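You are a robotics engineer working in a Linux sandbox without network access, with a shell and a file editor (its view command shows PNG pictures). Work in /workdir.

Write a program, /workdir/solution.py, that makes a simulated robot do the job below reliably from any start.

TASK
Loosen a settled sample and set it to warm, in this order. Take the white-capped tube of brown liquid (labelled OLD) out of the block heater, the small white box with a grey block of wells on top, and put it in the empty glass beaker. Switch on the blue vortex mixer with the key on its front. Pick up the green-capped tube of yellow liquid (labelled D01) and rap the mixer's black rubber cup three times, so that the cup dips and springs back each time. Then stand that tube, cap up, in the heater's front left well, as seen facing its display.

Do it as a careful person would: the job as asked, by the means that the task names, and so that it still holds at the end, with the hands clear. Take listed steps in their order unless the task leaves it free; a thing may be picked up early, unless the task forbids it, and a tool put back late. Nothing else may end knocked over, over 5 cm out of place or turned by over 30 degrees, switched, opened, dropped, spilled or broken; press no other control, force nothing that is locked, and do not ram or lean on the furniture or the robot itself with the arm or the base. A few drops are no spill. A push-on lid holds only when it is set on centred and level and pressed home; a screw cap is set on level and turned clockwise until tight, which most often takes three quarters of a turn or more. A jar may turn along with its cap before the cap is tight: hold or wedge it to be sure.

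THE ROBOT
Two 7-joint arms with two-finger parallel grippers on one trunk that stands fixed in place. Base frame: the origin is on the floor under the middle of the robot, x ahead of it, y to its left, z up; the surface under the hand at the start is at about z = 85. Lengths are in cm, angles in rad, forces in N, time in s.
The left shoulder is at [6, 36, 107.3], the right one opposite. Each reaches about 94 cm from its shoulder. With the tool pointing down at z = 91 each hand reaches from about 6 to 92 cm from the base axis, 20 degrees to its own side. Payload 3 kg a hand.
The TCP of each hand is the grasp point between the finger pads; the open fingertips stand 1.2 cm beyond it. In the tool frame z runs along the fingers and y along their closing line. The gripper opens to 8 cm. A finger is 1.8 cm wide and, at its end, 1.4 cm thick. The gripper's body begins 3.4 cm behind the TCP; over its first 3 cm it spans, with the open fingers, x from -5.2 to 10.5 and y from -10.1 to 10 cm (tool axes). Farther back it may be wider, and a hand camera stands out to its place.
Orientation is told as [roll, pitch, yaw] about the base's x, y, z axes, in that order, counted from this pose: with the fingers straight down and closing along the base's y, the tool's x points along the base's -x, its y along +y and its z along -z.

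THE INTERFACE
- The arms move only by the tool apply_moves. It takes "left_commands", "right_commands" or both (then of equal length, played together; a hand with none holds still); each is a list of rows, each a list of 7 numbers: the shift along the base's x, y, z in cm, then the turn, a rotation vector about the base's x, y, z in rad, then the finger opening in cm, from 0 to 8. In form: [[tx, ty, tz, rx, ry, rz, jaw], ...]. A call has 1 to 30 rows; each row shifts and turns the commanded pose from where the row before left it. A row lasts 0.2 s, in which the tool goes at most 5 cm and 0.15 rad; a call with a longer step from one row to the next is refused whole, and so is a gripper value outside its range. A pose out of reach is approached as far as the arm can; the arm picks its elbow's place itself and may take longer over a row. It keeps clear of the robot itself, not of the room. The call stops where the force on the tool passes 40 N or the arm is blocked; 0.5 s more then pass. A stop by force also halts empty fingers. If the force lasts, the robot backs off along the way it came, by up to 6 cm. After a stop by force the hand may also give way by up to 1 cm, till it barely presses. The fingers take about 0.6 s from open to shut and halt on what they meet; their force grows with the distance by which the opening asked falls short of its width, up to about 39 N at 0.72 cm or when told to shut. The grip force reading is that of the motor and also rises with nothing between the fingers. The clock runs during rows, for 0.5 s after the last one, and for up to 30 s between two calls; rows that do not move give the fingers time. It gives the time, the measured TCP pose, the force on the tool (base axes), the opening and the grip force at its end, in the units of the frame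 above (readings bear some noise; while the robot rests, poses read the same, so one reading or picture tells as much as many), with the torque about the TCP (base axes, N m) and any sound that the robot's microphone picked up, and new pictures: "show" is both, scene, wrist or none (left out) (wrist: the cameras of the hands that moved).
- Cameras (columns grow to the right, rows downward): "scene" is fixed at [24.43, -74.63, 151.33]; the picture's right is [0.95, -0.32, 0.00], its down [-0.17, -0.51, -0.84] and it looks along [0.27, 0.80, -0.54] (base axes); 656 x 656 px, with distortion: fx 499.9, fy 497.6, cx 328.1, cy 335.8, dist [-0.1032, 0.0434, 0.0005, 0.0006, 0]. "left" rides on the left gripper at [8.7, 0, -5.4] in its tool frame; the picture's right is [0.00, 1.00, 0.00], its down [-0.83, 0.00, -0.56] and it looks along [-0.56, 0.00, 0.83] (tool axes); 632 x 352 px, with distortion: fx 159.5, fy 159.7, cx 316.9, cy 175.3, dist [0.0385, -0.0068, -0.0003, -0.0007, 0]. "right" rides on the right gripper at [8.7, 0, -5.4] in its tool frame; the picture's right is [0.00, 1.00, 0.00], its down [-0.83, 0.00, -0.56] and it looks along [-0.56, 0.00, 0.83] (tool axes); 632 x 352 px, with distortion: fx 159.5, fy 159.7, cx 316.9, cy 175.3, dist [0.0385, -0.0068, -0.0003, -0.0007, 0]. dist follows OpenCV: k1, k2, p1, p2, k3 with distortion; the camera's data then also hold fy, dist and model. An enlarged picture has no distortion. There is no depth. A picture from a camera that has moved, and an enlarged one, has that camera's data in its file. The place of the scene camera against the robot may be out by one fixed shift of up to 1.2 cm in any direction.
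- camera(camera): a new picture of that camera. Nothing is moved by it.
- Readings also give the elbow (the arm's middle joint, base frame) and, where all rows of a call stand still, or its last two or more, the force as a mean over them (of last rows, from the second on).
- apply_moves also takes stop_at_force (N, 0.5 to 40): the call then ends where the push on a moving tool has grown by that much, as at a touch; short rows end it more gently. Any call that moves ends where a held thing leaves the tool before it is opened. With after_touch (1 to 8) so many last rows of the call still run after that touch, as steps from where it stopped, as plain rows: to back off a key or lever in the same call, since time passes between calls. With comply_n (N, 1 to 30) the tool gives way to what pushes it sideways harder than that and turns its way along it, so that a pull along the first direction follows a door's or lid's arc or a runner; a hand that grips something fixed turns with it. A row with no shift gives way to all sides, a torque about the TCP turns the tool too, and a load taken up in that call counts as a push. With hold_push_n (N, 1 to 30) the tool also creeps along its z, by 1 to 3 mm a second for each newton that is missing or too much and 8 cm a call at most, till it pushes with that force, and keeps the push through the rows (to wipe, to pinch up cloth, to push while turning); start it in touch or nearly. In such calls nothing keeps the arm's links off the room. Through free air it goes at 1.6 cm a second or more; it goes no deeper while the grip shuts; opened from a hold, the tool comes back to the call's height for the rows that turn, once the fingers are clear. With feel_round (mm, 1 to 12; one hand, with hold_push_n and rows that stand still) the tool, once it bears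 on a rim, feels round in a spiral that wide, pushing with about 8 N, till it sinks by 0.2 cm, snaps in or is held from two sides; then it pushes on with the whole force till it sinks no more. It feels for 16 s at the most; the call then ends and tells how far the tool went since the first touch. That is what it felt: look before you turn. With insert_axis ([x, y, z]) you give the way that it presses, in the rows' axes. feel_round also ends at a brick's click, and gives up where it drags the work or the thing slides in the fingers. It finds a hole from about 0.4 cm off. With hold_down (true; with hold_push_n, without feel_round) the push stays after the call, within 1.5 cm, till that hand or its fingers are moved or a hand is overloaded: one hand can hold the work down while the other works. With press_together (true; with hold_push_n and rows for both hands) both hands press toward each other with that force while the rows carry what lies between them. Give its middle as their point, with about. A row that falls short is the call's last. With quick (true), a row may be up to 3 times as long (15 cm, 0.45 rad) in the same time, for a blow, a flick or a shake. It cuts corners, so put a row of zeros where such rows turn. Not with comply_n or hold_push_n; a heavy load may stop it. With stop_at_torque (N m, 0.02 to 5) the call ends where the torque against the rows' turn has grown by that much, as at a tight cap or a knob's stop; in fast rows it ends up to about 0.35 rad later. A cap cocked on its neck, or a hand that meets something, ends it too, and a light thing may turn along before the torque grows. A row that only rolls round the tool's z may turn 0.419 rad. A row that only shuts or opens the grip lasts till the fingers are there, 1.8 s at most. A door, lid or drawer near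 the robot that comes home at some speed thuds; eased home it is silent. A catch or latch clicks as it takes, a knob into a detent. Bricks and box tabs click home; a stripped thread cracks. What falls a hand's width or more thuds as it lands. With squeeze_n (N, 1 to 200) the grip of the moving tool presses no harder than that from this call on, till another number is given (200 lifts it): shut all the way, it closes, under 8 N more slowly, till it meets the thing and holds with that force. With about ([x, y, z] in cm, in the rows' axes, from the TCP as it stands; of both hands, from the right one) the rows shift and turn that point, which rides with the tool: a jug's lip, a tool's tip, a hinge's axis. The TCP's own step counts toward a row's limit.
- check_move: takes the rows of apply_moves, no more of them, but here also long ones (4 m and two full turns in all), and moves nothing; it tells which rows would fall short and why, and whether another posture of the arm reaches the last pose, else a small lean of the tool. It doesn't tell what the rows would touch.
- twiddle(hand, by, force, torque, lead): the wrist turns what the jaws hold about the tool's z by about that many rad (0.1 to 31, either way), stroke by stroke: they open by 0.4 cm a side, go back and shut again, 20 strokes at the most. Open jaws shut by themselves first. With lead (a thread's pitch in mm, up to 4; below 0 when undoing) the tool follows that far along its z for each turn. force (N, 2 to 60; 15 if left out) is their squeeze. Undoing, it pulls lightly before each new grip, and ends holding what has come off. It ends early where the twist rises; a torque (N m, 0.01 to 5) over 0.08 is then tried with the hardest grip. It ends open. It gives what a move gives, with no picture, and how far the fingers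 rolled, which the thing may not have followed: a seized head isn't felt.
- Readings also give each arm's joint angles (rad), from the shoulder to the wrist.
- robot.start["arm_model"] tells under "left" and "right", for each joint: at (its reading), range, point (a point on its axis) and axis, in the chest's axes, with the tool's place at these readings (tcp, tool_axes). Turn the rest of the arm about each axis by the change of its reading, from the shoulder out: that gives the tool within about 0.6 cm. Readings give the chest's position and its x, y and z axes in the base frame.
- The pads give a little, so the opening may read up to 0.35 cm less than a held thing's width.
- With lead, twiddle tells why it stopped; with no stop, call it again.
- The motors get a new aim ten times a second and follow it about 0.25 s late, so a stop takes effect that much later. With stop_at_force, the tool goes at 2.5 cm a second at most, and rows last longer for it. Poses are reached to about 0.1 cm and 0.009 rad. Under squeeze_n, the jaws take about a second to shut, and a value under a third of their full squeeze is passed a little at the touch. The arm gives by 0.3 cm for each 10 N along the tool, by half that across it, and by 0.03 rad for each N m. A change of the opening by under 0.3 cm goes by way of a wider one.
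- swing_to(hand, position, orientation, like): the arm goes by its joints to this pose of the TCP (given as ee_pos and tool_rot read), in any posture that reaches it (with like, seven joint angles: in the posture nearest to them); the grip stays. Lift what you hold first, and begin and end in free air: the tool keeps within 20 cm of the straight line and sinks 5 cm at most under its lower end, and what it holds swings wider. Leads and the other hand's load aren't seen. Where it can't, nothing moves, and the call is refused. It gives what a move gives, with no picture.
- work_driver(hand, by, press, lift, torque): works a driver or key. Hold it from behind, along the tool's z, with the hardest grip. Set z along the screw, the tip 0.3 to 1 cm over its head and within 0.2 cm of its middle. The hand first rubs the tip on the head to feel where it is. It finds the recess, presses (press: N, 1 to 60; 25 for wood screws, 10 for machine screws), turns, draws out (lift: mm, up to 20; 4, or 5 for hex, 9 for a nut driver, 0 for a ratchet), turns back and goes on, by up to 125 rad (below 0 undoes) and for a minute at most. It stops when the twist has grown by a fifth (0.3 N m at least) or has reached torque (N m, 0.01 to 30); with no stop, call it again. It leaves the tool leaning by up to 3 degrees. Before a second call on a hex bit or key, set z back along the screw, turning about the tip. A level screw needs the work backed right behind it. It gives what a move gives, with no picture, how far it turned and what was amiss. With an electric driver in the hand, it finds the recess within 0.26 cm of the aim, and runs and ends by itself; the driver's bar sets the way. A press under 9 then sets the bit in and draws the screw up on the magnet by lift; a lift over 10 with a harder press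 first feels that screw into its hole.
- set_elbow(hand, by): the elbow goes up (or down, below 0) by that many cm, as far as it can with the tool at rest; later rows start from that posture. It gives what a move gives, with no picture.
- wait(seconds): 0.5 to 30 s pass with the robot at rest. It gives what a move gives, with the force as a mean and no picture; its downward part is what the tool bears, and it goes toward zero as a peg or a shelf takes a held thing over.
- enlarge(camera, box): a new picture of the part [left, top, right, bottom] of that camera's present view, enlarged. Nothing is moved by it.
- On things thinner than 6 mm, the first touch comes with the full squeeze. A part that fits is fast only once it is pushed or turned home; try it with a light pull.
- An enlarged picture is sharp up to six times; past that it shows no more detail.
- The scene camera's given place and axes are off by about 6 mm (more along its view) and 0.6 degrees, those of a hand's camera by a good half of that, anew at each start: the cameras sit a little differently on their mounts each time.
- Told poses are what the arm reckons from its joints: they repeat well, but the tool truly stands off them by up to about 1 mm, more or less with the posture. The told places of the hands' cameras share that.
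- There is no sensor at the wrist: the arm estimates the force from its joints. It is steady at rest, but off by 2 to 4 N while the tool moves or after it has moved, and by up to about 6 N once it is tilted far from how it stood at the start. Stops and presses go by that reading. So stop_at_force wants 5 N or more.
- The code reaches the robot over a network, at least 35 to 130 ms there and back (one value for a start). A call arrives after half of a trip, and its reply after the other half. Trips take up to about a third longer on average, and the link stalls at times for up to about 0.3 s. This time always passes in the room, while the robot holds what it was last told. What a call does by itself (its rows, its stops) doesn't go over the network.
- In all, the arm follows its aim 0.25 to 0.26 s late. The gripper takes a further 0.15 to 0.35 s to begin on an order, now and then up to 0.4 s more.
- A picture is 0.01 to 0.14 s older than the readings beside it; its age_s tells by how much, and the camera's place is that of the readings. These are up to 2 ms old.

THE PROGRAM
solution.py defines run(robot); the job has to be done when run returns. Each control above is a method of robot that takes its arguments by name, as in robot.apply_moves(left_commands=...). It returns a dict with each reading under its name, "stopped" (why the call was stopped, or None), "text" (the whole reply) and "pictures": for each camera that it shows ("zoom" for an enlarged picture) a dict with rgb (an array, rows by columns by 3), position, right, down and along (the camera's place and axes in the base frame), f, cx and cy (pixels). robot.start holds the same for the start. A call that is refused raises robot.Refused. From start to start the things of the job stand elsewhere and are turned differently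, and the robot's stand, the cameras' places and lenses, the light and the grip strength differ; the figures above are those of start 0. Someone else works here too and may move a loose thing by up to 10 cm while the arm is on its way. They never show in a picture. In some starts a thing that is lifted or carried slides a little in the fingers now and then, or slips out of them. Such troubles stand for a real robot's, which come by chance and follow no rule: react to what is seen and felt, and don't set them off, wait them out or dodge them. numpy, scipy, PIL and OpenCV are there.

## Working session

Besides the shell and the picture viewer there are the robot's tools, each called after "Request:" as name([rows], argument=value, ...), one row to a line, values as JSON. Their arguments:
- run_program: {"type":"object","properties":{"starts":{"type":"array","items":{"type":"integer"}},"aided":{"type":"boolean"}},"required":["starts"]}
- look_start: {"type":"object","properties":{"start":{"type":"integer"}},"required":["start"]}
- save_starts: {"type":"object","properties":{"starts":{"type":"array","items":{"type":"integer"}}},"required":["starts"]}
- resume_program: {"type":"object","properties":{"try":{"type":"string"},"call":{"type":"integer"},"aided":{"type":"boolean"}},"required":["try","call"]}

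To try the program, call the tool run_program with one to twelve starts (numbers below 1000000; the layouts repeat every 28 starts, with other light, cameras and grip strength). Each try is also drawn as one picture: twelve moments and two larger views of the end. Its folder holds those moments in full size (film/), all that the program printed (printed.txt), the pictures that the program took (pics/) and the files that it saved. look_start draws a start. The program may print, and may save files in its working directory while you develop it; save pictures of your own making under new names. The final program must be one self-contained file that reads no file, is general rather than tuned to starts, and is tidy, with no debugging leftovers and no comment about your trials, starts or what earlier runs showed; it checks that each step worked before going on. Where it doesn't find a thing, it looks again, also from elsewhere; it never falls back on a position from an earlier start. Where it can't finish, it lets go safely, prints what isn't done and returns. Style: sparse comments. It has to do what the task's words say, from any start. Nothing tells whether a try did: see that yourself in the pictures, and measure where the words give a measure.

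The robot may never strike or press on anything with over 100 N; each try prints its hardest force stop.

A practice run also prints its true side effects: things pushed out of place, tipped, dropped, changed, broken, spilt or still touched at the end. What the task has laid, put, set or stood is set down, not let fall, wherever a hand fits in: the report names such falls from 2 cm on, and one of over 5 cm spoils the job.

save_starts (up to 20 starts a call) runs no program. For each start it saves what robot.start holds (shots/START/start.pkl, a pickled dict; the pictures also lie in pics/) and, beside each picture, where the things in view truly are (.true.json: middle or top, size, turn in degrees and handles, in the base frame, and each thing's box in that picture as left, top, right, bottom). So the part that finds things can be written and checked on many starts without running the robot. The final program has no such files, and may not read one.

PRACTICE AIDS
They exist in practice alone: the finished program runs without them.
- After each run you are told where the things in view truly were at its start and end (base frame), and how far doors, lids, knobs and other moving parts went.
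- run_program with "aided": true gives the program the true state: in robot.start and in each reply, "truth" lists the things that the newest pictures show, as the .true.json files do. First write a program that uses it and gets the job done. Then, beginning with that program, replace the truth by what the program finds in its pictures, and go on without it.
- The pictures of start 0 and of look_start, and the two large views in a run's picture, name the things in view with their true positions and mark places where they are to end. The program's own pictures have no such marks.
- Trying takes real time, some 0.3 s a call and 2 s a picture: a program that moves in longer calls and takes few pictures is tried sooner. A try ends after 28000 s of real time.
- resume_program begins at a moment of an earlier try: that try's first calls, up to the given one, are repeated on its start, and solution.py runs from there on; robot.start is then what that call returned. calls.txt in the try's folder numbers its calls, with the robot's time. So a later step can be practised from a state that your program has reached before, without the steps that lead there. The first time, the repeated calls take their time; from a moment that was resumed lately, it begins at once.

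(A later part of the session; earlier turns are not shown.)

Request:
run_program(starts=[4004,4013,4019,4029,4030,4009,4010,4024,4028,4007,4018,4021])

```text
start 4004: the program ran to its end; ended at 98 s after 75 calls; force stops 0; side effects: none; picture: runs/023_start4004/film.png
truly, at the start (base frame, cm): waste tube middle [78.0, -22.5, 98.5], turned -90.0 degrees; lab beaker middle [37.8, -17.6, 89.7], turned -85.0 degrees; vortex mixer key middle [70.9, -8.5, 87.6], slid to -0.0 (shut 0.0, open 0.2); test tube middle [46.1, 5.8, 91.2], turned -90.0 degrees; vortex cup middle [78.0, -8.5, 95.5], slid to -0.0 (shut 0.0, open 0.3); front left heater well top [78.0, -22.5, 92.6], turned -90.0 degrees; cell light button middle [60.8, 29.0, 114.0], slid to -0.0 (shut 0.0, open 0.2); tube cap middle [56.0, 10.0, 96.7], turned -118.0 degrees; tube cap middle [56.0, 16.2, 96.7], turned -140.0 degrees; tube cap middle [62.0, 14.1, 96.7], turned -136.0 degrees; tube cap middle [60.0, 5.8, 96.7], turned -43.0 degrees; tube cap middle [46.1, 5.8, 96.7], turned -90.0 degrees; bottle cap middle [53.0, -51.0, 97.6], turned -90.0 degrees; empty tube middle [56.0, 10.0, 91.2], turned -118.0 degrees; empty tube middle [56.0, 16.2, 91.2], turned -140.0 degrees; spray bottle trigger middle [48.3, -62.0, 107.5], turned to -0.0 degrees (shut 0.0, open 20.0)
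truly, at the end (base frame, cm): waste tube middle [38.0, -17.9, 91.3], turned -11.0 degrees; lab beaker middle [37.9, -17.6, 89.7], turned -86.0 degrees; vortex mixer key middle [70.9, -8.5, 87.6], slid to -0.0 (shut 0.0, open 0.2); test tube middle [78.1, -22.6, 98.5], turned -126.0 degrees; vortex cup middle [78.0, -8.5, 95.5], slid to -0.0 (shut 0.0, open 0.3); front left heater well top [78.0, -22.5, 92.6], turned -90.0 degrees; spray bottle trigger middle [48.3, -62.0, 107.5], turned to -0.0 degrees (shut 0.0, open 20.0); cell light button middle [60.8, 29.0, 114.0], slid to -0.0 (shut 0.0, open 0.2); tube cap middle [38.0, -17.9, 96.8], turned -11.0 degrees; bottle cap middle [53.0, -51.0, 97.6], turned -90.0 degrees; sponge middle [31.5, -49.5, 86.6]; waste bottle middle [53.0, -51.0, 91.7], turned -90.0 degrees; spray bottle middle [52.0, -62.0, 98.5], turned 0.0 degrees; stirring rod middle [30.5, -20.0, 85.3], turned -84.0 degrees; tube cap middle [56.0, 16.2, 96.7], turned -140.0 degrees; centrifuge start key middle [62.8, -54.5, 94.0], slid to -0.0 (shut 0.0, open 0.2)
truly, parts that move: vortex mixer key slides from 0 (shut) to 2 (open) mm: -0 at the start, -0 to -0 on the way, -0 at the end; vortex cup slides from 0 (shut) to 3 (open) mm: -0 at the start, -0 to -0 on the way, -0 at the end; cell light button slides from 0 (shut) to 2 (open) mm: -0 at the start, -0 to -0 on the way, -0 at the end; spray bottle trigger turns from 0 (shut) to 20 (open) degrees: -0 at the start, -0 to -0 on the way, -0 at the end; centrifuge lid turns from 0 (shut) to 95 (open) degrees: -0 at the start, -0 to -0 on the way, -0 at the end; centrifuge start key slides from 0 (shut) to 2 (open) mm: -0 at the start, -0 to -0 on the way, -0 at the end; centrifuge stop key slides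 from 0 (shut) to 2 (open) mm: -0 at the start, -0 to -0 on the way, -0 at the end; heater key slides from 0 (shut) to 2 (open) mm: -0 at the start, -0 to -0 on the way, -0 at the end
All steps are done.

start 4013: the program ran to its end; ended at 117 s after 82 calls; force stops 0; side effects: none; picture: runs/023_start4013/film.png
truly, at the start (base frame, cm): waste tube middle [78.0, -22.5, 98.5], turned -90.0 degrees; lab beaker middle [41.5, -36.5, 89.7], turned 19.0 degrees; vortex mixer key middle [70.9, -8.5, 87.6], slid to -0.0 (shut 0.0, open 0.2); test tube middle [46.1, 5.8, 91.2], turned -90.0 degrees; vortex cup middle [78.0, -8.5, 95.5], slid to -0.0 (shut 0.0, open 0.3); front left heater well top [78.0, -22.5, 92.6], turned -90.0 degrees; cell light button middle [60.8, 29.0, 114.0], slid to -0.0 (shut 0.0, open 0.2); tube cap middle [56.0, 16.2, 96.7], turned -140.0 degrees; tube cap middle [56.0, 10.0, 96.7], turned -118.0 degrees; tube cap middle [62.0, 14.1, 96.7], turned -136.0 degrees; tube cap middle [46.1, 5.8, 96.7], turned -90.0 degrees; tube cap middle [60.0, 5.8, 96.7], turned -43.0 degrees; empty tube middle [56.0, 16.2, 91.2], turned -140.0 degrees; empty tube middle [56.0, 10.0, 91.2], turned -118.0 degrees; balance tube middle [62.0, 14.1, 91.2], turned -136.0 degrees; empty tube middle [60.0, 5.8, 91.2], turned -43.0 degrees
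truly, at the end (base frame, cm): waste tube middle [41.8, -36.6, 91.3], turned -11.0 degrees; lab beaker middle [41.5, -36.5, 89.7], turned 19.0 degrees; vortex mixer key middle [70.9, -8.5, 87.6], slid to -0.0 (shut 0.0, open 0.2); test tube middle [78.0, -22.6, 98.5], turned -126.0 degrees; vortex cup middle [78.0, -8.5, 95.5], slid to -0.0 (shut 0.0, open 0.3); front left heater well top [78.0, -22.5, 92.6], turned -90.0 degrees; tube cap middle [41.8, -36.6, 96.8], turned -11.0 degrees; spray bottle trigger middle [48.3, -62.0, 107.5], turned to -0.0 degrees (shut 0.0, open 20.0); cell light button middle [60.8, 29.0, 114.0], slid to -0.0 (shut 0.0, open 0.2); bottle cap middle [53.0, -51.0, 97.6], turned -90.0 degrees; sponge middle [31.5, -49.5, 86.6]; waste bottle middle [53.0, -51.0, 91.7], turned -90.0 degrees; spray bottle middle [52.0, -62.0, 98.5], turned 0.0 degrees; stirring rod middle [30.5, -20.0, 85.3], turned -84.0 degrees; tube cap middle [56.0, 16.2, 96.7], turned -140.0 degrees; centrifuge start key middle [62.8, -54.5, 94.0], slid to -0.0 (shut 0.0, open 0.2)
truly, parts that move: vortex mixer key slides from 0 (shut) to 2 (open) mm: -0 at the start, -0 to -0 on the way, -0 at the end; vortex cup slides from 0 (shut) to 3 (open) mm: -0 at the start, -0 to -0 on the way, -0 at the end; cell light button slides from 0 (shut) to 2 (open) mm: -0 at the start, -0 to -0 on the way, -0 at the end; spray bottle trigger turns from 0 (shut) to 20 (open) degrees: -0 at the start, -0 to -0 on the way, -0 at the end; heater key slides from 0 (shut) to 2 (open) mm: -0 at the start, -0 to -0 on the way, -0 at the end; centrifuge start key slides from 0 (shut) to 2 (open) mm: -0 at the start, -0 to -0 on the way, -0 at the end; centrifuge lid turns from 0 (shut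) to 95 (open) degrees: -0 at the start, -0 to -0 on the way, -0 at the end; dispenser plunger slides from 0 (shut) to 28 (open) mm: -0 at the start, -0 to -0 on the way, -0 at the end
All steps are done.

start 4019: the program ran to its end; ended at 122 s after 81 calls; force stops 0; side effects: none; picture: runs/023_start4019/film.png
truly, at the start (base frame, cm): waste tube middle [78.0, -22.5, 98.5], turned -90.0 degrees; lab beaker middle [39.8, -28.0, 89.7], turned 52.0 degrees; vortex mixer key middle [70.9, -8.5, 87.6], slid to -0.0 (shut 0.0, open 0.2); test tube middle [46.1, 5.8, 91.2], turned -90.0 degrees; vortex cup middle [78.0, -8.5, 95.5], slid to -0.0 (shut 0.0, open 0.3); front left heater well top [78.0, -22.5, 92.6], turned -90.0 degrees; tube cap middle [46.1, 5.8, 96.7], turned -90.0 degrees; tube cap middle [56.0, 10.0, 96.7], turned -118.0 degrees; tube cap middle [56.0, 16.2, 96.7], turned -140.0 degrees; tube cap middle [60.0, 5.8, 96.7], turned -43.0 degrees; tube cap middle [62.0, 14.1, 96.7], turned -136.0 degrees; empty tube middle [56.0, 10.0, 91.2], turned -118.0 degrees; empty tube middle [56.0, 16.2, 91.2], turned -140.0 degrees; empty tube middle [60.0, 5.8, 91.2], turned -43.0 degrees; balance tube middle [62.0, 14.1, 91.2], turned -136.0 degrees; test-tube rack middle [57.0, 11.0, 88.5], turned -90.0 degrees
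truly, at the end (base frame, cm): waste tube middle [40.1, -28.0, 91.3], turned -18.0 degrees; lab beaker middle [40.0, -28.1, 89.7], turned 51.0 degrees; vortex mixer key middle [70.9, -8.5, 87.6], slid to -0.0 (shut 0.0, open 0.2); test tube middle [78.1, -22.5, 98.5], turned -126.0 degrees; vortex cup middle [78.0, -8.5, 95.5], slid to -0.0 (shut 0.0, open 0.3); front left heater well top [78.0, -22.5, 92.6], turned -90.0 degrees; tube cap middle [40.1, -28.0, 96.8], turned -18.0 degrees; spray bottle trigger middle [48.3, -62.0, 107.5], turned to -0.0 degrees (shut 0.0, open 20.0); cell light button middle [60.8, 29.0, 114.0], slid to -0.0 (shut 0.0, open 0.2); bottle cap middle [53.0, -51.0, 97.6], turned -90.0 degrees; sponge middle [31.5, -49.5, 86.6]; waste bottle middle [53.0, -51.0, 91.7], turned -90.0 degrees; spray bottle middle [52.0, -62.0, 98.5], turned 0.0 degrees; stirring rod middle [30.5, -20.0, 85.3], turned -84.0 degrees; tube cap middle [56.0, 16.2, 96.7], turned -140.0 degrees; centrifuge start key middle [62.8, -54.5, 94.0], slid to -0.0 (shut 0.0, open 0.2)
truly, parts that move: vortex mixer key slides from 0 (shut) to 2 (open) mm: -0 at the start, -0 to -0 on the way, -0 at the end; vortex cup slides from 0 (shut) to 3 (open) mm: -0 at the start, -0 to -0 on the way, -0 at the end; spray bottle trigger turns from 0 (shut) to 20 (open) degrees: -0 at the start, -0 to -0 on the way, -0 at the end; cell light button slides from 0 (shut) to 2 (open) mm: -0 at the start, -0 to -0 on the way, -0 at the end; heater key slides from 0 (shut) to 2 (open) mm: -0 at the start, -0 to -0 on the way, -0 at the end; centrifuge start key slides from 0 (shut) to 2 (open) mm: -0 at the start, -0 to -0 on the way, -0 at the end; centrifuge lid turns from 0 (shut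) to 95 (open) degrees: -0 at the start, -0 to -0 on the way, -0 at the end; dispenser plunger slides from 0 (shut) to 28 (open) mm: -0 at the start, -0 to -0 on the way, -0 at the end
All steps are done.

start 4029: the program ran to its end; ended at 118 s after 81 calls; force stops 0; side effects: none; picture: runs/023_start4029/film.png
truly, at the start (base frame, cm): waste tube middle [78.0, -22.5, 98.5], turned -90.0 degrees; lab beaker middle [37.8, -28.1, 89.7], turned -88.0 degrees; vortex mixer key middle [70.9, -8.5, 87.6], slid to -0.0 (shut 0.0, open 0.2); test tube middle [46.1, 5.8, 91.2], turned -90.0 degrees; vortex cup middle [78.0, -8.5, 95.5], slid to -0.0 (shut 0.0, open 0.3); front left heater well top [78.0, -22.5, 92.6], turned -90.0 degrees; cell light button middle [60.9, 29.0, 114.0], slid to -0.0 (shut 0.0, open 0.2); tube cap middle [56.0, 9.9, 96.7], turned -118.0 degrees; tube cap middle [56.0, 16.2, 96.7], turned -140.0 degrees; tube cap middle [60.0, 5.8, 96.7], turned -43.0 degrees; tube cap middle [46.1, 5.8, 96.7], turned -90.0 degrees; tube cap middle [62.0, 14.1, 96.7], turned -136.0 degrees; bottle cap middle [53.0, -51.0, 97.6], turned -90.0 degrees; tube cap middle [78.0, -22.5, 104.0], turned -90.0 degrees; empty tube middle [56.0, 9.9, 91.2], turned -118.0 degrees; spray bottle trigger middle [48.3, -62.0, 107.5], turned to -0.0 degrees (shut 0.0, open 20.0)
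truly, at the end (base frame, cm): waste tube middle [37.7, -28.4, 91.3], turned -6.0 degrees; lab beaker middle [37.7, -28.1, 89.7], turned -88.0 degrees; vortex mixer key middle [70.9, -8.5, 87.6], slid to -0.0 (shut 0.0, open 0.2); test tube middle [77.9, -22.5, 98.5], turned -126.0 degrees; vortex cup middle [78.0, -8.5, 95.5], slid to -0.0 (shut 0.0, open 0.3); front left heater well top [78.0, -22.5, 92.6], turned -90.0 degrees; tube cap middle [37.7, -28.4, 96.8], turned -6.0 degrees; spray bottle trigger middle [48.3, -62.0, 107.5], turned to -0.0 degrees (shut 0.0, open 20.0); cell light button middle [60.9, 29.0, 114.0], slid to -0.0 (shut 0.0, open 0.2); bottle cap middle [53.0, -51.0, 97.6], turned -90.0 degrees; sponge middle [31.5, -49.5, 86.6]; waste bottle middle [53.0, -51.0, 91.7], turned -90.0 degrees; spray bottle middle [52.0, -62.0, 98.5], turned 0.0 degrees; stirring rod middle [30.5, -20.0, 85.3], turned -84.0 degrees; tube cap middle [56.0, 16.2, 96.7], turned -140.0 degrees; centrifuge start key middle [62.8, -54.5, 94.0], slid to -0.0 (shut 0.0, open 0.2)
truly, parts that move: vortex mixer key slides from 0 (shut) to 2 (open) mm: -0 at the start, -0 to -0 on the way, -0 at the end; vortex cup slides from 0 (shut) to 3 (open) mm: -0 at the start, -0 to -0 on the way, -0 at the end; cell light button slides from 0 (shut) to 2 (open) mm: -0 at the start, -0 to -0 on the way, -0 at the end; spray bottle trigger turns from 0 (shut) to 20 (open) degrees: -0 at the start, -0 to -0 on the way, -0 at the end; heater key slides from 0 (shut) to 2 (open) mm: -0 at the start, -0 to -0 on the way, -0 at the end; centrifuge lid turns from 0 (shut) to 95 (open) degrees: -0 at the start, -0 to -0 on the way, -0 at the end; centrifuge start key slides from 0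 (shut) to 2 (open) mm: -0 at the start, -0 to -0 on the way, -0 at the end; dispenser plunger slides from 0 (shut) to 28 (open) mm: -0 at the start, -0 to -0 on the way, -0 at the end
All steps are done.

start 4030: the program ran to its end; ended at 107 s after 75 calls; force stops 0; side effects: none; picture: runs/023_start4030/film.png
truly, at the start (base frame, cm): waste tube middle [78.0, -27.5, 98.5], turned -90.0 degrees; lab beaker middle [42.1, -29.9, 89.7], turned -65.0 degrees; vortex mixer key middle [70.9, -13.5, 87.6], slid to -0.0 (shut 0.0, open 0.2); test tube middle [46.1, 0.8, 91.2], turned -90.0 degrees; vortex cup middle [78.0, -13.5, 95.5], slid to -0.0 (shut 0.0, open 0.3); front left heater well top [78.0, -27.5, 92.6], turned -90.0 degrees; cell light button middle [60.8, 24.0, 114.0], slid to -0.0 (shut 0.0, open 0.2); tube cap middle [56.0, 11.2, 96.7], turned -140.0 degrees; tube cap middle [46.1, 0.8, 96.7], turned -90.0 degrees; tube cap middle [56.0, 5.0, 96.7], turned -118.0 degrees; tube cap middle [62.0, 9.1, 96.7], turned -136.0 degrees; tube cap middle [60.0, 0.8, 96.7], turned -43.0 degrees; empty tube middle [56.0, 11.2, 91.2], turned -140.0 degrees; empty tube middle [56.0, 5.0, 91.2], turned -118.0 degrees; balance tube middle [62.0, 9.1, 91.2], turned -136.0 degrees; empty tube middle [60.0, 0.8, 91.2], turned -43.0 degrees
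truly, at the end (base frame, cm): waste tube middle [42.1, -30.3, 91.3], turned -28.0 degrees; lab beaker middle [42.2, -29.9, 89.7], turned -65.0 degrees; vortex mixer key middle [70.9, -13.5, 87.6], slid to -0.0 (shut 0.0, open 0.2); test tube middle [78.0, -27.6, 98.5], turned -126.0 degrees; vortex cup middle [78.0, -13.5, 95.5], slid to -0.0 (shut 0.0, open 0.3); front left heater well top [78.0, -27.5, 92.6], turned -90.0 degrees; tube cap middle [42.1, -30.3, 96.8], turned -28.0 degrees; cell light button middle [60.8, 24.0, 114.0], slid to -0.0 (shut 0.0, open 0.2); spray bottle trigger middle [48.3, -67.0, 107.5], turned to -0.0 degrees (shut 0.0, open 20.0); bottle cap middle [53.0, -56.0, 97.6], turned -90.0 degrees; sponge middle [31.5, -54.5, 86.6]; stirring rod middle [30.5, -25.0, 85.3], turned -84.0 degrees; waste bottle middle [53.0, -56.0, 91.7], turned -90.0 degrees; spray bottle middle [52.0, -67.0, 98.5], turned 0.0 degrees
truly, parts that move: vortex mixer key slides from 0 (shut) to 2 (open) mm: -0 at the start, -0 to -0 on the way, -0 at the end; vortex cup slides from 0 (shut) to 3 (open) mm: -0 at the start, -0 to -0 on the way, -0 at the end; cell light button slides from 0 (shut) to 2 (open) mm: -0 at the start, -0 to -0 on the way, -0 at the end; spray bottle trigger turns from 0 (shut) to 20 (open) degrees: -0 at the start, -0 to -0 on the way, -0 at the end; heater key slides from 0 (shut) to 2 (open) mm: -0 at the start, -0 to -0 on the way, -0 at the end; centrifuge start key slides from 0 (shut) to 2 (open) mm: -0 at the start, -0 to -0 on the way, -0 at the end; centrifuge lid turns from 0 (shut) to 95 (open) degrees: -0 at the start, -0 to -0 on the way, -0 at the end; dispenser plunger slides from 0 (shut) to 28 (open) mm: -0 at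 the start, -0 to -0 on the way, -0 at the end
All steps are done.

start 4009: the program ran to its end; ended at 119 s after 90 calls; force stops 0; side effects: none; picture: runs/023_start4009/film.png
truly, at the start (base frame, cm): waste tube middle [78.0, -22.5, 98.5], turned -90.0 degrees; lab beaker middle [53.8, -5.0, 89.7], turned 113.0 degrees; vortex mixer key middle [70.9, -8.5, 87.6], slid to -0.0 (shut 0.0, open 0.2); test tube middle [46.1, 5.8, 91.2], turned -90.0 degrees; vortex cup middle [78.0, -8.5, 95.5], slid to -0.0 (shut 0.0, open 0.3); front left heater well top [78.0, -22.5, 92.6], turned -90.0 degrees; cell light button middle [60.8, 29.0, 114.0], slid to -0.0 (shut 0.0, open 0.2); tube cap middle [56.0, 16.2, 96.7], turned -140.0 degrees; tube cap middle [46.1, 5.8, 96.7], turned -90.0 degrees; tube cap middle [56.0, 10.0, 96.7], turned -118.0 degrees; tube cap middle [62.0, 14.1, 96.7], turned -136.0 degrees; bottle cap middle [53.0, -51.0, 97.6], turned -90.0 degrees; tube cap middle [60.0, 5.8, 96.7], turned -43.0 degrees; spray bottle trigger middle [48.3, -62.0, 107.5], turned to -0.0 degrees (shut 0.0, open 20.0); empty tube middle [56.0, 16.2, 91.2], turned -140.0 degrees; empty tube middle [56.0, 10.0, 91.2], turned -118.0 degrees
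truly, at the end (base frame, cm): waste tube middle [53.7, -4.9, 91.3], turned -68.0 degrees; lab beaker middle [53.8, -4.9, 89.7], turned 113.0 degrees; vortex mixer key middle [70.9, -8.5, 87.6], slid to -0.0 (shut 0.0, open 0.2); test tube middle [78.0, -22.6, 98.5], turned -96.0 degrees; vortex cup middle [78.0, -8.5, 95.5], slid to -0.0 (shut 0.0, open 0.3); front left heater well top [78.0, -22.5, 92.6], turned -90.0 degrees; spray bottle trigger middle [48.3, -62.0, 107.5], turned to -0.0 degrees (shut 0.0, open 20.0); cell light button middle [60.8, 29.0, 114.0], slid to -0.0 (shut 0.0, open 0.2); bottle cap middle [53.0, -51.0, 97.6], turned -90.0 degrees; sponge middle [31.5, -49.5, 86.6]; waste bottle middle [53.0, -51.0, 91.7], turned -90.0 degrees; spray bottle middle [52.0, -62.0, 98.5], turned 0.0 degrees; stirring rod middle [30.5, -20.0, 85.3], turned -84.0 degrees; tube cap middle [56.0, 16.2, 96.7], turned -140.0 degrees; centrifuge start key middle [62.8, -54.5, 94.0], slid to -0.0 (shut 0.0, open 0.2)
truly, parts that move: vortex mixer key slides from 0 (shut) to 2 (open) mm: -0 at the start, -0 to -0 on the way, -0 at the end; vortex cup slides from 0 (shut) to 3 (open) mm: -0 at the start, -0 to -0 on the way, -0 at the end; cell light button slides from 0 (shut) to 2 (open) mm: -0 at the start, -0 to -0 on the way, -0 at the end; spray bottle trigger turns from 0 (shut) to 20 (open) degrees: -0 at the start, -0 to -0 on the way, -0 at the end; heater key slides from 0 (shut) to 2 (open) mm: -0 at the start, -0 to -0 on the way, -0 at the end; centrifuge start key slides from 0 (shut) to 2 (open) mm: -0 at the start, -0 to -0 on the way, -0 at the end; centrifuge lid turns from 0 (shut) to 95 (open) degrees: -0 at the start, -0 to -0 on the way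, -0 at the end; dispenser plunger slides from 0 (shut) to 28 (open) mm: -0 at the start, -0 to -0 on the way, -0 at the end
All steps are done.

start 4010: the program ran to its end; ended at 100 s after 75 calls; force stops 0; side effects: none; picture: runs/023_start4010/film.png
truly, at the start (base frame, cm): waste tube middle [78.0, -22.5, 98.5], turned -90.0 degrees; lab beaker middle [50.1, -4.1, 89.7], turned 83.0 degrees; vortex mixer key middle [70.9, -8.5, 87.6], slid to -0.0 (shut 0.0, open 0.2); test tube middle [46.1, 5.8, 91.2], turned -90.0 degrees; vortex cup middle [78.0, -8.5, 95.5], slid to -0.0 (shut 0.0, open 0.3); front left heater well top [78.0, -22.5, 92.6], turned -90.0 degrees; cell light button middle [60.8, 29.0, 114.0], slid to -0.0 (shut 0.0, open 0.2); tube cap middle [62.0, 14.1, 96.7], turned -136.0 degrees; tube cap middle [56.0, 16.2, 96.7], turned -140.0 degrees; tube cap middle [56.0, 10.0, 96.7], turned -118.0 degrees; tube cap middle [60.0, 5.8, 96.7], turned -43.0 degrees; balance tube middle [62.0, 14.1, 91.2], turned -136.0 degrees; tube cap middle [46.1, 5.8, 96.7], turned -90.0 degrees; empty tube middle [56.0, 16.2, 91.2], turned -140.0 degrees; empty tube middle [56.0, 10.0, 91.2], turned -118.0 degrees; empty tube middle [60.0, 5.8, 91.2], turned -43.0 degrees
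truly, at the end (base frame, cm): waste tube middle [50.1, -3.7, 91.3], turned -64.0 degrees; lab beaker middle [50.1, -3.9, 89.7], turned 83.0 degrees; vortex mixer key middle [70.9, -8.5, 87.6], slid to -0.0 (shut 0.0, open 0.2); test tube middle [77.9, -22.5, 98.5], turned -68.0 degrees; vortex cup middle [78.0, -8.5, 95.5], slid to -0.0 (shut 0.0, open 0.3); front left heater well top [78.0, -22.5, 92.6], turned -90.0 degrees; spray bottle trigger middle [48.3, -62.0, 107.5], turned to -0.0 degrees (shut 0.0, open 20.0); cell light button middle [60.8, 29.0, 114.0], slid to -0.0 (shut 0.0, open 0.2); bottle cap middle [53.0, -51.0, 97.6], turned -90.0 degrees; sponge middle [31.5, -49.5, 86.6]; waste bottle middle [53.0, -51.0, 91.7], turned -90.0 degrees; spray bottle middle [52.0, -62.0, 98.5], turned 0.0 degrees; tube cap middle [56.0, 16.2, 96.7], turned -140.0 degrees; stirring rod middle [30.5, -20.0, 85.3], turned -84.0 degrees; centrifuge start key middle [62.8, -54.5, 94.0], slid to -0.0 (shut 0.0, open 0.2)
truly, parts that move: vortex mixer key slides from 0 (shut) to 2 (open) mm: -0 at the start, -0 to -0 on the way, -0 at the end; vortex cup slides from 0 (shut) to 3 (open) mm: -0 at the start, -0 to -0 on the way, -0 at the end; cell light button slides from 0 (shut) to 2 (open) mm: -0 at the start, -0 to -0 on the way, -0 at the end; heater key slides from 0 (shut) to 2 (open) mm: -0 at the start, -0 to -0 on the way, -0 at the end; spray bottle trigger turns from 0 (shut) to 20 (open) degrees: -0 at the start, -0 to -0 on the way, -0 at the end; centrifuge lid turns from 0 (shut) to 95 (open) degrees: -0 at the start, -0 to -0 on the way, -0 at the end; centrifuge start key slides from 0 (shut) to 2 (open) mm: -0 at the start, -0 to -0 on the way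, -0 at the end; dispenser plunger slides from 0 (shut) to 28 (open) mm: -0 at the start, -0 to -0 on the way, -0 at the end
All steps are done.

start 4024: the program ran to its end; ended at 127 s after 80 calls; force stops 0; side effects: none; picture: runs/023_start4024/film.png
truly, at the start (base frame, cm): waste tube middle [78.0, -2.5, 98.5], turned -90.0 degrees; lab beaker middle [56.9, -19.6, 89.7], turned 67.0 degrees; vortex mixer key middle [70.9, 11.5, 87.6], slid to -0.0 (shut 0.0, open 0.2); test tube middle [46.1, 25.8, 91.2], turned -90.0 degrees; vortex cup middle [78.0, 11.5, 95.5], slid to -0.0 (shut 0.0, open 0.3); front left heater well top [78.0, -2.5, 92.6], turned -90.0 degrees; cell light button middle [60.9, 49.0, 114.0], slid to -0.0 (shut 0.0, open 0.2); bottle cap middle [53.0, -31.0, 97.6], turned -90.0 degrees; tube cap middle [46.1, 25.8, 96.7], turned -90.0 degrees; tube cap middle [56.0, 29.9, 96.7], turned -118.0 degrees; tube cap middle [56.0, 36.2, 96.7], turned -140.0 degrees; spray bottle trigger middle [48.3, -42.0, 107.5], turned to -0.0 degrees (shut 0.0, open 20.0); tube cap middle [60.0, 25.8, 96.7], turned -43.0 degrees; tube cap middle [62.0, 34.1, 96.7], turned -136.0 degrees; centrifuge lid middle [77.8, -31.0, 102.8], turned to -0.0 degrees (shut 0.0, open 95.0); centrifuge start key middle [62.8, -34.5, 94.0], slid to -0.0 (shut 0.0, open 0.2)
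truly, at the end (base frame, cm): waste tube middle [56.8, -19.3, 91.3], turned -109.0 degrees; lab beaker middle [57.0, -19.6, 89.7], turned 67.0 degrees; vortex mixer key middle [70.9, 11.5, 87.6], slid to -0.0 (shut 0.0, open 0.2); test tube middle [78.0, -2.6, 98.5], turned -123.0 degrees; vortex cup middle [78.0, 11.5, 95.5], slid to -0.0 (shut 0.0, open 0.3); front left heater well top [78.0, -2.5, 92.6], turned -90.0 degrees; spray bottle trigger middle [48.3, -42.0, 107.5], turned to -0.0 degrees (shut 0.0, open 20.0); cell light button middle [60.9, 49.0, 114.0], slid to -0.0 (shut 0.0, open 0.2); bottle cap middle [53.0, -31.0, 97.6], turned -90.0 degrees; spray bottle middle [52.0, -42.0, 98.5], turned 0.0 degrees; tube cap middle [56.0, 36.2, 96.7], turned -140.0 degrees; tube cap middle [56.0, 29.9, 96.7], turned -118.0 degrees; sponge middle [31.5, -29.5, 86.6]; waste bottle middle [53.0, -31.0, 91.7], turned -90.0 degrees; empty tube middle [56.0, 36.2, 91.2], turned -140.0 degrees; tube cap middle [62.0, 34.1, 96.7], turned -136.0 degrees
truly, parts that move: vortex mixer key slides from 0 (shut) to 2 (open) mm: -0 at the start, -0 to -0 on the way, -0 at the end; vortex cup slides from 0 (shut) to 3 (open) mm: -0 at the start, -0 to -0 on the way, -0 at the end; cell light button slides from 0 (shut) to 2 (open) mm: -0 at the start, -0 to -0 on the way, -0 at the end; spray bottle trigger turns from 0 (shut) to 20 (open) degrees: -0 at the start, -0 to -0 on the way, -0 at the end; centrifuge lid turns from 0 (shut) to 95 (open) degrees: -0 at the start, -0 to -0 on the way, -0 at the end; centrifuge start key slides from 0 (shut) to 2 (open) mm: -0 at the start, -0 to -0 on the way, -0 at the end; centrifuge stop key slides from 0 (shut) to 2 (open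) mm: -0 at the start, -0 to -0 on the way, -0 at the end; heater key slides from 0 (shut) to 2 (open) mm: -0 at the start, -0 to -0 on the way, -0 at the end
All steps are done.

start 4028: the program ran to its end; ended at 133 s after 83 calls; force stops 0; side effects: none; picture: runs/023_start4028/film.png
truly, at the start (base frame, cm): waste tube middle [93.0, -7.5, 98.5], turned -90.0 degrees; lab beaker middle [63.2, -18.8, 89.7], turned -135.0 degrees; vortex mixer key middle [85.9, 6.5, 87.6], slid to -0.0 (shut 0.0, open 0.2); test tube middle [61.1, 20.8, 91.2], turned -90.0 degrees; vortex cup middle [93.0, 6.5, 95.5], slid to -0.0 (shut 0.0, open 0.3); front left heater well top [93.0, -7.5, 92.6], turned -90.0 degrees; tube cap middle [61.1, 20.8, 96.7], turned -90.0 degrees; tube cap middle [71.0, 24.9, 96.7], turned -118.0 degrees; bottle cap middle [68.0, -36.0, 97.6], turned -90.0 degrees; spray bottle trigger middle [63.3, -47.0, 107.5], turned to -0.0 degrees (shut 0.0, open 20.0); tube cap middle [71.0, 31.2, 96.7], turned -140.0 degrees; cell light button middle [75.9, 44.0, 114.0], slid to -0.0 (shut 0.0, open 0.2); tube cap middle [75.0, 20.8, 96.7], turned -43.0 degrees; stirring rod middle [45.5, -5.0, 85.3], turned -84.0 degrees; sponge middle [46.5, -34.5, 86.6]; empty tube middle [71.0, 24.9, 91.2], turned -118.0 degrees
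truly, at the end (base frame, cm): waste tube middle [63.4, -19.0, 91.3], turned -82.0 degrees; lab beaker middle [63.3, -18.8, 89.7], turned -135.0 degrees; vortex mixer key middle [85.9, 6.5, 87.6], slid to -0.0 (shut 0.0, open 0.2); test tube middle [92.9, -7.6, 98.5], turned -129.0 degrees; vortex cup middle [93.0, 6.5, 95.5], slid to -0.0 (shut 0.0, open 0.3); front left heater well top [93.0, -7.5, 92.6], turned -90.0 degrees; spray bottle trigger middle [63.3, -47.0, 107.5], turned to -0.0 degrees (shut 0.0, open 20.0); sponge middle [46.5, -34.5, 86.6]; bottle cap middle [68.0, -36.0, 97.6], turned -90.0 degrees
truly, parts that move: vortex mixer key slides from 0 (shut) to 2 (open) mm: -0 at the start, -0 to -0 on the way, -0 at the end; vortex cup slides from 0 (shut) to 3 (open) mm: -0 at the start, -0 to -0 on the way, -0 at the end; spray bottle trigger turns from 0 (shut) to 20 (open) degrees: -0 at the start, -0 to -0 on the way, -0 at the end; cell light button slides from 0 (shut) to 2 (open) mm: -0 at the start, -0 to -0 on the way, -0 at the end; centrifuge start key slides from 0 (shut) to 2 (open) mm: -0 at the start, -0 to -0 on the way, -0 at the end; centrifuge stop key slides from 0 (shut) to 2 (open) mm: -0 at the start, -0 to -0 on the way, -0 at the end; centrifuge lid turns from 0 (shut) to 95 (open) degrees: -0 at the start, -0 to -0 on the way, -0 at the end; heater key slides from 0 (shut) to 2 (open) mm: -0 at the start, -0 to -0 on the way, -0 at the end
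All steps are done.

start 4007: the program ran to its end; ended at 99 s after 75 calls; force stops 0; side effects: none; picture: runs/023_start4007/film.png
truly, at the start (base frame, cm): waste tube middle [78.0, -22.5, 98.5], turned -90.0 degrees; lab beaker middle [40.7, -16.5, 89.7], turned -93.0 degrees; vortex mixer key middle [70.9, -8.5, 87.6], slid to -0.0 (shut 0.0, open 0.2); test tube middle [46.1, 5.8, 91.2], turned -90.0 degrees; vortex cup middle [78.0, -8.5, 95.5], slid to -0.0 (shut 0.0, open 0.3); front left heater well top [78.0, -22.5, 92.6], turned -90.0 degrees; cell light button middle [60.8, 29.0, 114.0], slid to -0.0 (shut 0.0, open 0.2); tube cap middle [62.0, 14.1, 96.7], turned -136.0 degrees; tube cap middle [56.0, 16.2, 96.7], turned -140.0 degrees; tube cap middle [56.0, 10.0, 96.7], turned -118.0 degrees; tube cap middle [60.0, 5.8, 96.7], turned -43.0 degrees; bottle cap middle [53.0, -51.0, 97.6], turned -90.0 degrees; balance tube middle [62.0, 14.1, 91.2], turned -136.0 degrees; empty tube middle [56.0, 16.2, 91.2], turned -140.0 degrees; empty tube middle [56.0, 10.0, 91.2], turned -118.0 degrees; empty tube middle [60.0, 5.8, 91.2], turned -43.0 degrees
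truly, at the end (base frame, cm): waste tube middle [39.7, -16.6, 91.0], turned -109.0 degrees; lab beaker middle [40.8, -16.3, 89.7], turned -93.0 degrees; vortex mixer key middle [70.9, -8.5, 87.6], slid to -0.0 (shut 0.0, open 0.2); test tube middle [78.0, -22.5, 98.5], turned -126.0 degrees; vortex cup middle [78.0, -8.5, 95.5], slid to -0.0 (shut 0.0, open 0.3); front left heater well top [78.0, -22.5, 92.6], turned -90.0 degrees; spray bottle trigger middle [48.3, -62.0, 107.5], turned to -0.0 degrees (shut 0.0, open 20.0); cell light button middle [60.8, 29.0, 114.0], slid to -0.0 (shut 0.0, open 0.2); bottle cap middle [53.0, -51.0, 97.6], turned -90.0 degrees; tube cap middle [38.3, -18.0, 96.1], turned -109.0 degrees; sponge middle [31.5, -49.5, 86.6]; waste bottle middle [53.0, -51.0, 91.7], turned -90.0 degrees; spray bottle middle [52.0, -62.0, 98.5], turned 0.0 degrees; tube cap middle [56.0, 16.2, 96.7], turned -140.0 degrees; stirring rod middle [30.5, -20.0, 85.3], turned -84.0 degrees; centrifuge start key middle [62.8, -54.5, 94.0], slid to -0.0 (shut 0.0, open 0.2)
truly, parts that move: vortex mixer key slides from 0 (shut) to 2 (open) mm: -0 at the start, -0 to -0 on the way, -0 at the end; vortex cup slides from 0 (shut) to 3 (open) mm: -0 at the start, -0 to -0 on the way, -0 at the end; cell light button slides from 0 (shut) to 2 (open) mm: -0 at the start, -0 to -0 on the way, -0 at the end; spray bottle trigger turns from 0 (shut) to 20 (open) degrees: -0 at the start, -0 to -0 on the way, -0 at the end; heater key slides from 0 (shut) to 2 (open) mm: -0 at the start, -0 to -0 on the way, -0 at the end; centrifuge start key slides from 0 (shut) to 2 (open) mm: -0 at the start, -0 to -0 on the way, -0 at the end; centrifuge lid turns from 0 (shut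) to 95 (open) degrees: -0 at the start, -0 to -0 on the way, -0 at the end; dispenser plunger slides from 0 (shut) to 28 (open) mm: -0 at the start, -0 to -0 on the way, -0 at the end
All steps are done.

start 4018: the program ran to its end; ended at 99 s after 75 calls; force stops 0; side effects: none; picture: runs/023_start4018/film.png
truly, at the start (base frame, cm): waste tube middle [78.0, -22.5, 98.5], turned -90.0 degrees; lab beaker middle [47.0, -41.6, 89.7], turned 106.0 degrees; vortex mixer key middle [70.9, -8.5, 87.6], slid to -0.0 (shut 0.0, open 0.2); test tube middle [46.1, 5.8, 91.2], turned -90.0 degrees; vortex cup middle [78.0, -8.5, 95.5], slid to -0.0 (shut 0.0, open 0.3); front left heater well top [78.0, -22.5, 92.6], turned -90.0 degrees; bottle cap middle [53.0, -51.0, 97.6], turned -90.0 degrees; cell light button middle [60.8, 29.0, 114.0], slid to -0.0 (shut 0.0, open 0.2); spray bottle trigger middle [48.3, -62.0, 107.5], turned to -0.0 degrees (shut 0.0, open 20.0); tube cap middle [56.0, 10.0, 96.7], turned -118.0 degrees; tube cap middle [46.1, 5.8, 96.7], turned -90.0 degrees; tube cap middle [56.0, 16.2, 96.7], turned -140.0 degrees; tube cap middle [60.0, 5.8, 96.7], turned -43.0 degrees; tube cap middle [62.0, 14.1, 96.7], turned -136.0 degrees; waste bottle middle [53.0, -51.0, 91.7], turned -90.0 degrees; empty tube middle [56.0, 10.0, 91.2], turned -118.0 degrees
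truly, at the end (base frame, cm): waste tube middle [47.1, -41.5, 91.3], turned -119.0 degrees; lab beaker middle [47.1, -41.5, 89.7], turned 106.0 degrees; vortex mixer key middle [70.9, -8.5, 87.6], slid to -0.0 (shut 0.0, open 0.2); test tube middle [78.0, -22.6, 98.5], turned -126.0 degrees; vortex cup middle [78.0, -8.5, 95.5], slid to -0.0 (shut 0.0, open 0.3); front left heater well top [78.0, -22.5, 92.6], turned -90.0 degrees; tube cap middle [47.1, -41.5, 96.8], turned -119.0 degrees; spray bottle trigger middle [48.3, -62.0, 107.5], turned to -0.0 degrees (shut 0.0, open 20.0); cell light button middle [60.8, 29.0, 114.0], slid to -0.0 (shut 0.0, open 0.2); bottle cap middle [53.0, -51.0, 97.6], turned -90.0 degrees; sponge middle [31.5, -49.5, 86.6]; waste bottle middle [53.0, -51.0, 91.7], turned -90.0 degrees; spray bottle middle [52.0, -62.0, 98.5], turned 0.0 degrees; tube cap middle [56.0, 16.2, 96.7], turned -140.0 degrees; stirring rod middle [30.5, -20.0, 85.3], turned -84.0 degrees; centrifuge start key middle [62.8, -54.5, 94.0], slid to -0.0 (shut 0.0, open 0.2)
truly, parts that move: vortex mixer key slides from 0 (shut) to 2 (open) mm: -0 at the start, -0 to -0 on the way, -0 at the end; vortex cup slides from 0 (shut) to 3 (open) mm: -0 at the start, -0 to -0 on the way, -0 at the end; cell light button slides from 0 (shut) to 2 (open) mm: -0 at the start, -0 to -0 on the way, -0 at the end; spray bottle trigger turns from 0 (shut) to 20 (open) degrees: -0 at the start, -0 to -0 on the way, -0 at the end; centrifuge start key slides from 0 (shut) to 2 (open) mm: -0 at the start, -0 to -0 on the way, -0 at the end; centrifuge stop key slides from 0 (shut) to 2 (open) mm: -0 at the start, -0 to -0 on the way, -0 at the end; heater key slides from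 0 (shut) to 2 (open) mm: -0 at the start, -0 to -0 on the way, -0 at the end; centrifuge lid turns from 0 (shut) to 95 (open) degrees: -0 at the start, -0 to -0 on the way, -0 at the end
All steps are done.

start 4021: the program ran to its end; ended at 103 s after 75 calls; force stops 0; side effects: none; picture: runs/023_start4021/film.png
truly, at the start (base frame, cm): waste tube middle [78.0, -22.5, 98.5], turned -90.0 degrees; lab beaker middle [43.7, -36.0, 89.7], turned -95.0 degrees; vortex mixer key middle [70.9, -8.5, 87.6], slid to -0.0 (shut 0.0, open 0.2); test tube middle [46.1, 5.8, 91.2], turned -90.0 degrees; vortex cup middle [78.0, -8.5, 95.5], slid to -0.0 (shut 0.0, open 0.3); front left heater well top [78.0, -22.5, 92.6], turned -90.0 degrees; cell light button middle [60.8, 29.0, 114.0], slid to -0.0 (shut 0.0, open 0.2); tube cap middle [56.0, 10.0, 96.7], turned -118.0 degrees; tube cap middle [56.0, 16.2, 96.7], turned -140.0 degrees; tube cap middle [46.1, 5.8, 96.7], turned -90.0 degrees; tube cap middle [60.0, 5.8, 96.7], turned -43.0 degrees; tube cap middle [62.0, 14.1, 96.7], turned -136.0 degrees; empty tube middle [56.0, 10.0, 91.2], turned -118.0 degrees; tube cap middle [78.0, -22.5, 104.0], turned -90.0 degrees; empty tube middle [56.0, 16.2, 91.2], turned -140.0 degrees; empty tube middle [60.0, 5.8, 91.2], turned -43.0 degrees
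truly, at the end (base frame, cm): waste tube middle [43.7, -36.2, 91.3], turned -151.0 degrees; lab beaker middle [43.8, -36.0, 89.7], turned -95.0 degrees; vortex mixer key middle [70.9, -8.5, 87.6], slid to -0.0 (shut 0.0, open 0.2); test tube middle [78.0, -22.6, 98.5], turned -126.0 degrees; vortex cup middle [78.0, -8.5, 95.5], slid to -0.0 (shut 0.0, open 0.3); front left heater well top [78.0, -22.5, 92.6], turned -90.0 degrees; tube cap middle [43.7, -36.2, 96.8], turned -151.0 degrees; spray bottle trigger middle [48.3, -62.0, 107.5], turned to -0.0 degrees (shut 0.0, open 20.0); cell light button middle [60.8, 29.0, 114.0], slid to -0.0 (shut 0.0, open 0.2); bottle cap middle [53.0, -51.0, 97.6], turned -90.0 degrees; sponge middle [31.5, -49.5, 86.6]; waste bottle middle [53.0, -51.0, 91.7], turned -90.0 degrees; spray bottle middle [52.0, -62.0, 98.5], turned 0.0 degrees; stirring rod middle [30.5, -20.0, 85.3], turned -84.0 degrees; tube cap middle [56.0, 16.2, 96.7], turned -140.0 degrees; centrifuge start key middle [62.8, -54.5, 94.0], slid to -0.0 (shut 0.0, open 0.2)
truly, parts that move: vortex mixer key slides from 0 (shut) to 2 (open) mm: -0 at the start, -0 to -0 on the way, -0 at the end; vortex cup slides from 0 (shut) to 3 (open) mm: -0 at the start, -0 to -0 on the way, -0 at the end; cell light button slides from 0 (shut) to 2 (open) mm: -0 at the start, -0 to -0 on the way, -0 at the end; heater key slides from 0 (shut) to 2 (open) mm: -0 at the start, -0 to -0 on the way, -0 at the end; spray bottle trigger turns from 0 (shut) to 20 (open) degrees: -0 at the start, -0 to -0 on the way, -0 at the end; centrifuge lid turns from 0 (shut) to 95 (open) degrees: -0 at the start, -0 to -0 on the way, -0 at the end; centrifuge start key slides from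 0 (shut) to 2 (open) mm: -0 at the start, -0 to -0 on the way, -0 at the end; dispenser plunger slides from 0 (shut) to 28 (open) mm: -0 at the start, -0 to -0 on the way, -0 at the end
All steps are done.
```

```bash
cd /workdir/dev; python3 a3.py 023; sed -n '/take_old/,$p' ../runs/023_start4009/log.txt | cut -c1-170 | sed -n 1,75p
```

```text
023_start4004 0 gap (6.9, 'right', 51, 'grasp') lim (0.16, 3, 35, 'discard_old') err (0,) ['s1', 'r1', 'r1', 'r1'] ['F', 'T'] False
023_start4007 3 gap (6.7, 'right', 50, 'grasp') lim (0.14, 3, 34, 'discard_old') err (0,) ['s1', 'r1', 'r1', 'r1'] ['F', 'T'] False
023_start4009 5 gap (4.5, 'right', 58, 'travel') lim (0.51, 3, 5, 'survey') err (0,) ['s1', 'r1', 'r1', 'r1'] ['F', 'T'] False
023_start4010 6 gap (5.9, 'right', 43, 'travel') lim (0.3, 6, 51, 'grasp') err (0.0, 0.2, 'right', 34) ['s1', 'r1', 'r1', 'r1'] ['F', 'T'] False
023_start4013 9 gap (2.9, 'left', 48, 'attempt') lim (0.27, 3, 36, 'discard_old') err (1.7, 8.7, 'right', 57) ['s1', 'r1', 'r1', 'r1'] ['F', 'T'] False
023_start4018 14 gap (6.6, 'right', 69, 'release') lim (0.14, 3, 37, 'discard_old') err (0,) ['s1', 'r1', 'r1', 'r1'] ['F', 'T'] False
023_start4019 15 gap (3.1, 'left', 47, 'attempt') lim (0.14, 3, 35, 'discard_old') err (0,) ['s1', 'r1', 'r1', 'r1'] ['F', 'T'] False
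023_start4021 17 gap (6.3, 'right', 69, 'release') lim (0.15, 3, 34, 'discard_old') err (0,) ['s1', 'r1', 'r1', 'r1'] ['F', 'T'] False
023_start4024 20 gap (2.9, 'left', 45, 'travel') lim (0.51, 3, 5, 'survey') err (0.9, 2.8, 'left', 39) ['s1', 'r1', 'r1', 'r1'] ['F', 'T'] False
023_start4028 24 gap (1.7, 'left', 47, 'travel') lim (0.01, 5, 35, 'discard_old') err (0.7, 2.1, 'left', 47) ['s1', 'r1', 'r1', 'r1'] ['F', 'T'] False
023_start4029 25 gap (2.5, 'left', 47, 'attempt') lim (0.13, 3, 36, 'discard_old') err (0,) ['s1', 'r1', 'r1', 'r1'] ['F', 'T'] False
023_start4030 26 gap (7.8, 'right', 68, 'stand_in_well') lim (0.13, 3, 35, 'discard_old') err (0.5, 1.6, 'right', 49) ['s1', 'r1', 'r1', 'r1'] ['F', 'T'] False
41 enlarge ['zoom', 'see_wells', 'take_old']
    fit_outlines -> [76.94, -26.22, 0.43] [0.08, 1.0, 0.67, 0.65, 1.0, 0.29, 0.67]
    fit_wells -> [76.94, -26.22, 0.43]
42 47.1 r ['go', 'grasp'] 2 [75.81, -23.16, 106.04] F [-1.0, 0.8, -0.5] o 4.0 0.1   []
43 49.5 r ['ease', 'grasp'] 9 [77.87, -22.71, 101.97] F [0.4, 0.7, -0.8] o 4.0 0.1   []
44 51.3 r ['grip', 'grasp', 'take_old'] 1 [77.87, -22.69, 102.0] F [0.7, 1.2, -1.6] o 1.58 29.7   []
45 53.0 r ['go', 'grasp'] 5 [77.91, -22.69, 109.47] F [-1.0, 0.5, -2.4] o 1.58 29.0   []
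    plan reach into the beaker 0.01 33.5
46 55.9 r ['go', 'travel'] 11 [53.38, -4.63, 105.94] F [0.1, -0.3, 0.2] o 1.58 29.4   []
47 enlarge ['zoom', 'see_beaker', 'discard_old']
    fit_beaker -> [53.52, -5.0, 0.0]
48 57.0 r ['go', 'discard_old'] 1 [53.57, -4.92, 105.6] F [0.3, 1.9, -2.0] o 1.58 29.1   []
49 58.8 r ['go', 'discard_old'] 6 [53.55, -5.03, 97.36] F [-0.8, -0.2, -0.1] o 1.58 29.3   []
50 60.6 r ['ease', 'discard_old'] 6 [53.58, -4.99, 94.82] F [-1.3, 0.9, 0.9] o 1.58 28.7   []
51 61.7 r ['grip', 'discard_old', 'attempt'] 1 [53.54, -5.0, 94.7] F [-0.7, 0.9, 0.4] o 2.48 0.0   []
52 62.9 r ['go', 'discard_old'] 3 [53.53, -4.98, 96.91] F [0.4, 0.0, -1.1] o 2.48 0.1   []
53 64.1 r ['grip', 'discard_old', 'attempt'] 1 [53.53, -5.01, 96.9] F [-0.4, 1.1, -1.2] o 3.96 0.0   []
54 65.8 r ['go', 'discard_old'] 5 [53.52, -5.09, 105.88] F [-0.1, 0.7, -1.6] o 3.96 0.2   []
55 enlarge ['zoom', 'see_beaker', 'discard_old']
    fit_beaker -> [53.53, -4.99, 0.0]
    plan reach the mixer's key 4.09 right
56 69.6 r ['go', 'travel'] 6 [65.66, -7.91, 101.81] F [-1.0, -0.6, -1.5] o 0.0 0.0   []
57 enlarge ['zoom', 'see_mixer', 'switch_on']
    fit_outlines -> [77.88, -8.46, 0.39, 0.15] [0.73, 1.0, 1.0, 0.79]
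    fit_mixer -> [77.88, -8.46, 0.39]
    lamp_lit -> False
    plan reach the mixer's key 5.77 [68.83, -7.96, 88.31, -7.0, -16.0, 30.39]
58 73.5 r ['go', 'travel'] 9 [67.62, -7.87, 88.4] F [0.0, -1.2, -0.6] o 0.0 0.0   []
59 75.4 r ['switch_on', 'attempt', 'work'] 6 [67.7, -8.03, 88.38] F [-0.2, 0.7, 0.7] o 0.0 0.1 click  
60 77.8 r ['go', 'travel'] 9 [65.22, -8.49, 101.66] F [1.5, -0.1, -0.6] o 0.0 0.0   []
61 enlarge ['zoom', 'see_mixer', 'switch_on']
    fit_outlines -> [77.88, -8.48, 0.27, 0.17] [0.67, 0.98, 0.79, 0.79]
    fit_mixer -> [77.88, -8.48, 0.27]
    lamp_lit -> True
    plan carry D01 0.7 right [-0.5, 0.0, -0.87]
    plan reach D01 0.7 17.0
62 83.1 r ['go', 'travel'] 9 [43.32, 5.76, 102.43] F [0.1, 0.4, -0.1] o 4.0 0.0   []
63 enlarge ['zoom', 'take_sample', 'pick_up_sample']
    fit_outlines -> [46.21, 5.84] [0.83]
    fit_cap -> [46.21, 5.84, 0.0]
64 84.4 r ['go', 'grasp'] 2 [44.16, 5.28, 98.8] F [1.3, -0.3, -0.6] o 4.0 0.1   []
65 87.0 r ['ease', 'grasp'] 10 [46.14, 5.86, 94.74] F [-0.6, -0.2, 0.0] o 4.0 0.2   []
66 88.8 r ['grip', 'grasp', 'take_sample'] 1 [46.18, 5.85, 94.69] F [0.4, -0.4, 0.3] o 1.55 28.0   []
67 91.2 r ['go', 'grasp'] 9 [46.2, 5.88, 108.23] F [0.1, -0.4, -3.1] o 1.55 28.1   []
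    plan reach the cup 0.0 20.96 [0.0, 0.0, 1.0]
68 94.6 r ['go', 'travel'] 12 [77.87, -8.56, 107.74] F [1.2, 0.1, -2.8] o 1.55 28.4   []
69 enlarge ['zoom', 'see_hold', 'rap']
70 enlarge ['zoom', 'see_hold', 'rap']
    fit_outlines -> [0.9, 0.1, 0.18, 0.06, 0.03] [0.75, 0.92]
    fit_held_tube -> [4.84, 0.02, 7.96] [-0.51, 0.0, -0.86]
71 enlarge ['zoom', 'rap', 'attempt']
    fit_outlines -> [77.86, -8.66, 0.03] [0.92]
    fit_cup -> [77.86, -8.66, 0.27]
72 96.1 r ['go', 'rap'] 1 [78.01, -8.63, 106.2] F [0.1, 0.1, 0.4] o 1.55 28.9   []
73 97.7 r ['rap', 'attempt', 'work'] 4 [77.89, -8.69, 106.26] F [-0.4, 2.3, -1.7] o 1.55 28.6 click  
74 99.1 r ['rap', 'attempt', 'work'] 4 [77.99, -8.6, 106.15] F [-0.3, -0.5, -2.0] o 1.55 28.2 click  
75 100.6 r ['rap', 'attempt', 'work'] 4 [77.96, -8.71, 106.26] F [0.3, 1.9, -0.8] o 1.55 28.5 click  
76 101.4 r ['go', 'rap'] 1 [77.85, -8.64, 107.58] F [0.0, -0.3, -0.8] o 1.55 28.0   []
    plan reach the well 0.0 10.48
77 103.2 r ['go', 'travel'] 5 [77.97, -22.69, 109.41] F [0.7, 0.3, -2.3] o 1.55 28.5   []
78 enlarge ['zoom', 'see_hold', 'stand_in_well']
79 enlarge ['zoom', 'see_hold', 'stand_in_well']
    fit_outlines -> [0.73, -0.35, 0.02, 0.03, -0.04] [0.94, 0.88]
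    fit_held_tube -> [4.95, 0.02, 7.87] [-0.52, -0.0, -0.85]
80 enlarge ['zoom', 'see_wells', 'stand_in_well']
    fit_outlines -> [76.87, -26.19, 0.16] [0.56, 1.0, 0.4, 0.17, 1.0, 0.21, 0.6]
    fit_wells -> [76.87, -26.19, 0.16]
81 104.8 r ['go', 'stand_in_well'] 1 [78.02, -22.68, 108.43] F [0.3, 0.6, -1.4] o 1.55 28.4   []
82 105.6 r ['stand_in_well', 'attempt'] 1 [78.05, -22.67, 108.23] F [1.6, 0.0, -1.0] o 1.55 28.8   []
83 108.8 r ['ease', 'stand_in_well'] 13 [77.92, -22.64, 101.94] F [1.3, 0.9, 2.5] o 1.55 27.9   []
84 110.1 r ['grip', 'release', 'stand_in_well'] 1 [77.87, -22.68, 101.69] F [0.1, 0.8, 0.0] o 3.96 0.2   []
85 111.5 r ['go', 'release'] 4 [75.25, -23.13, 105.96] F [1.6, 0.9, -2.3] o 3.96 0.0   []
86 112.5 r ['go', 'travel'] 2 [75.01, -23.2, 109.79] F [0.6, -0.6, -1.3] o 3.96 0.1   []
87 enlarge ['zoom', 'stand_in_well', 'attempt']
    fit_outlines -> [78.0, -22.63] [1.0]
```

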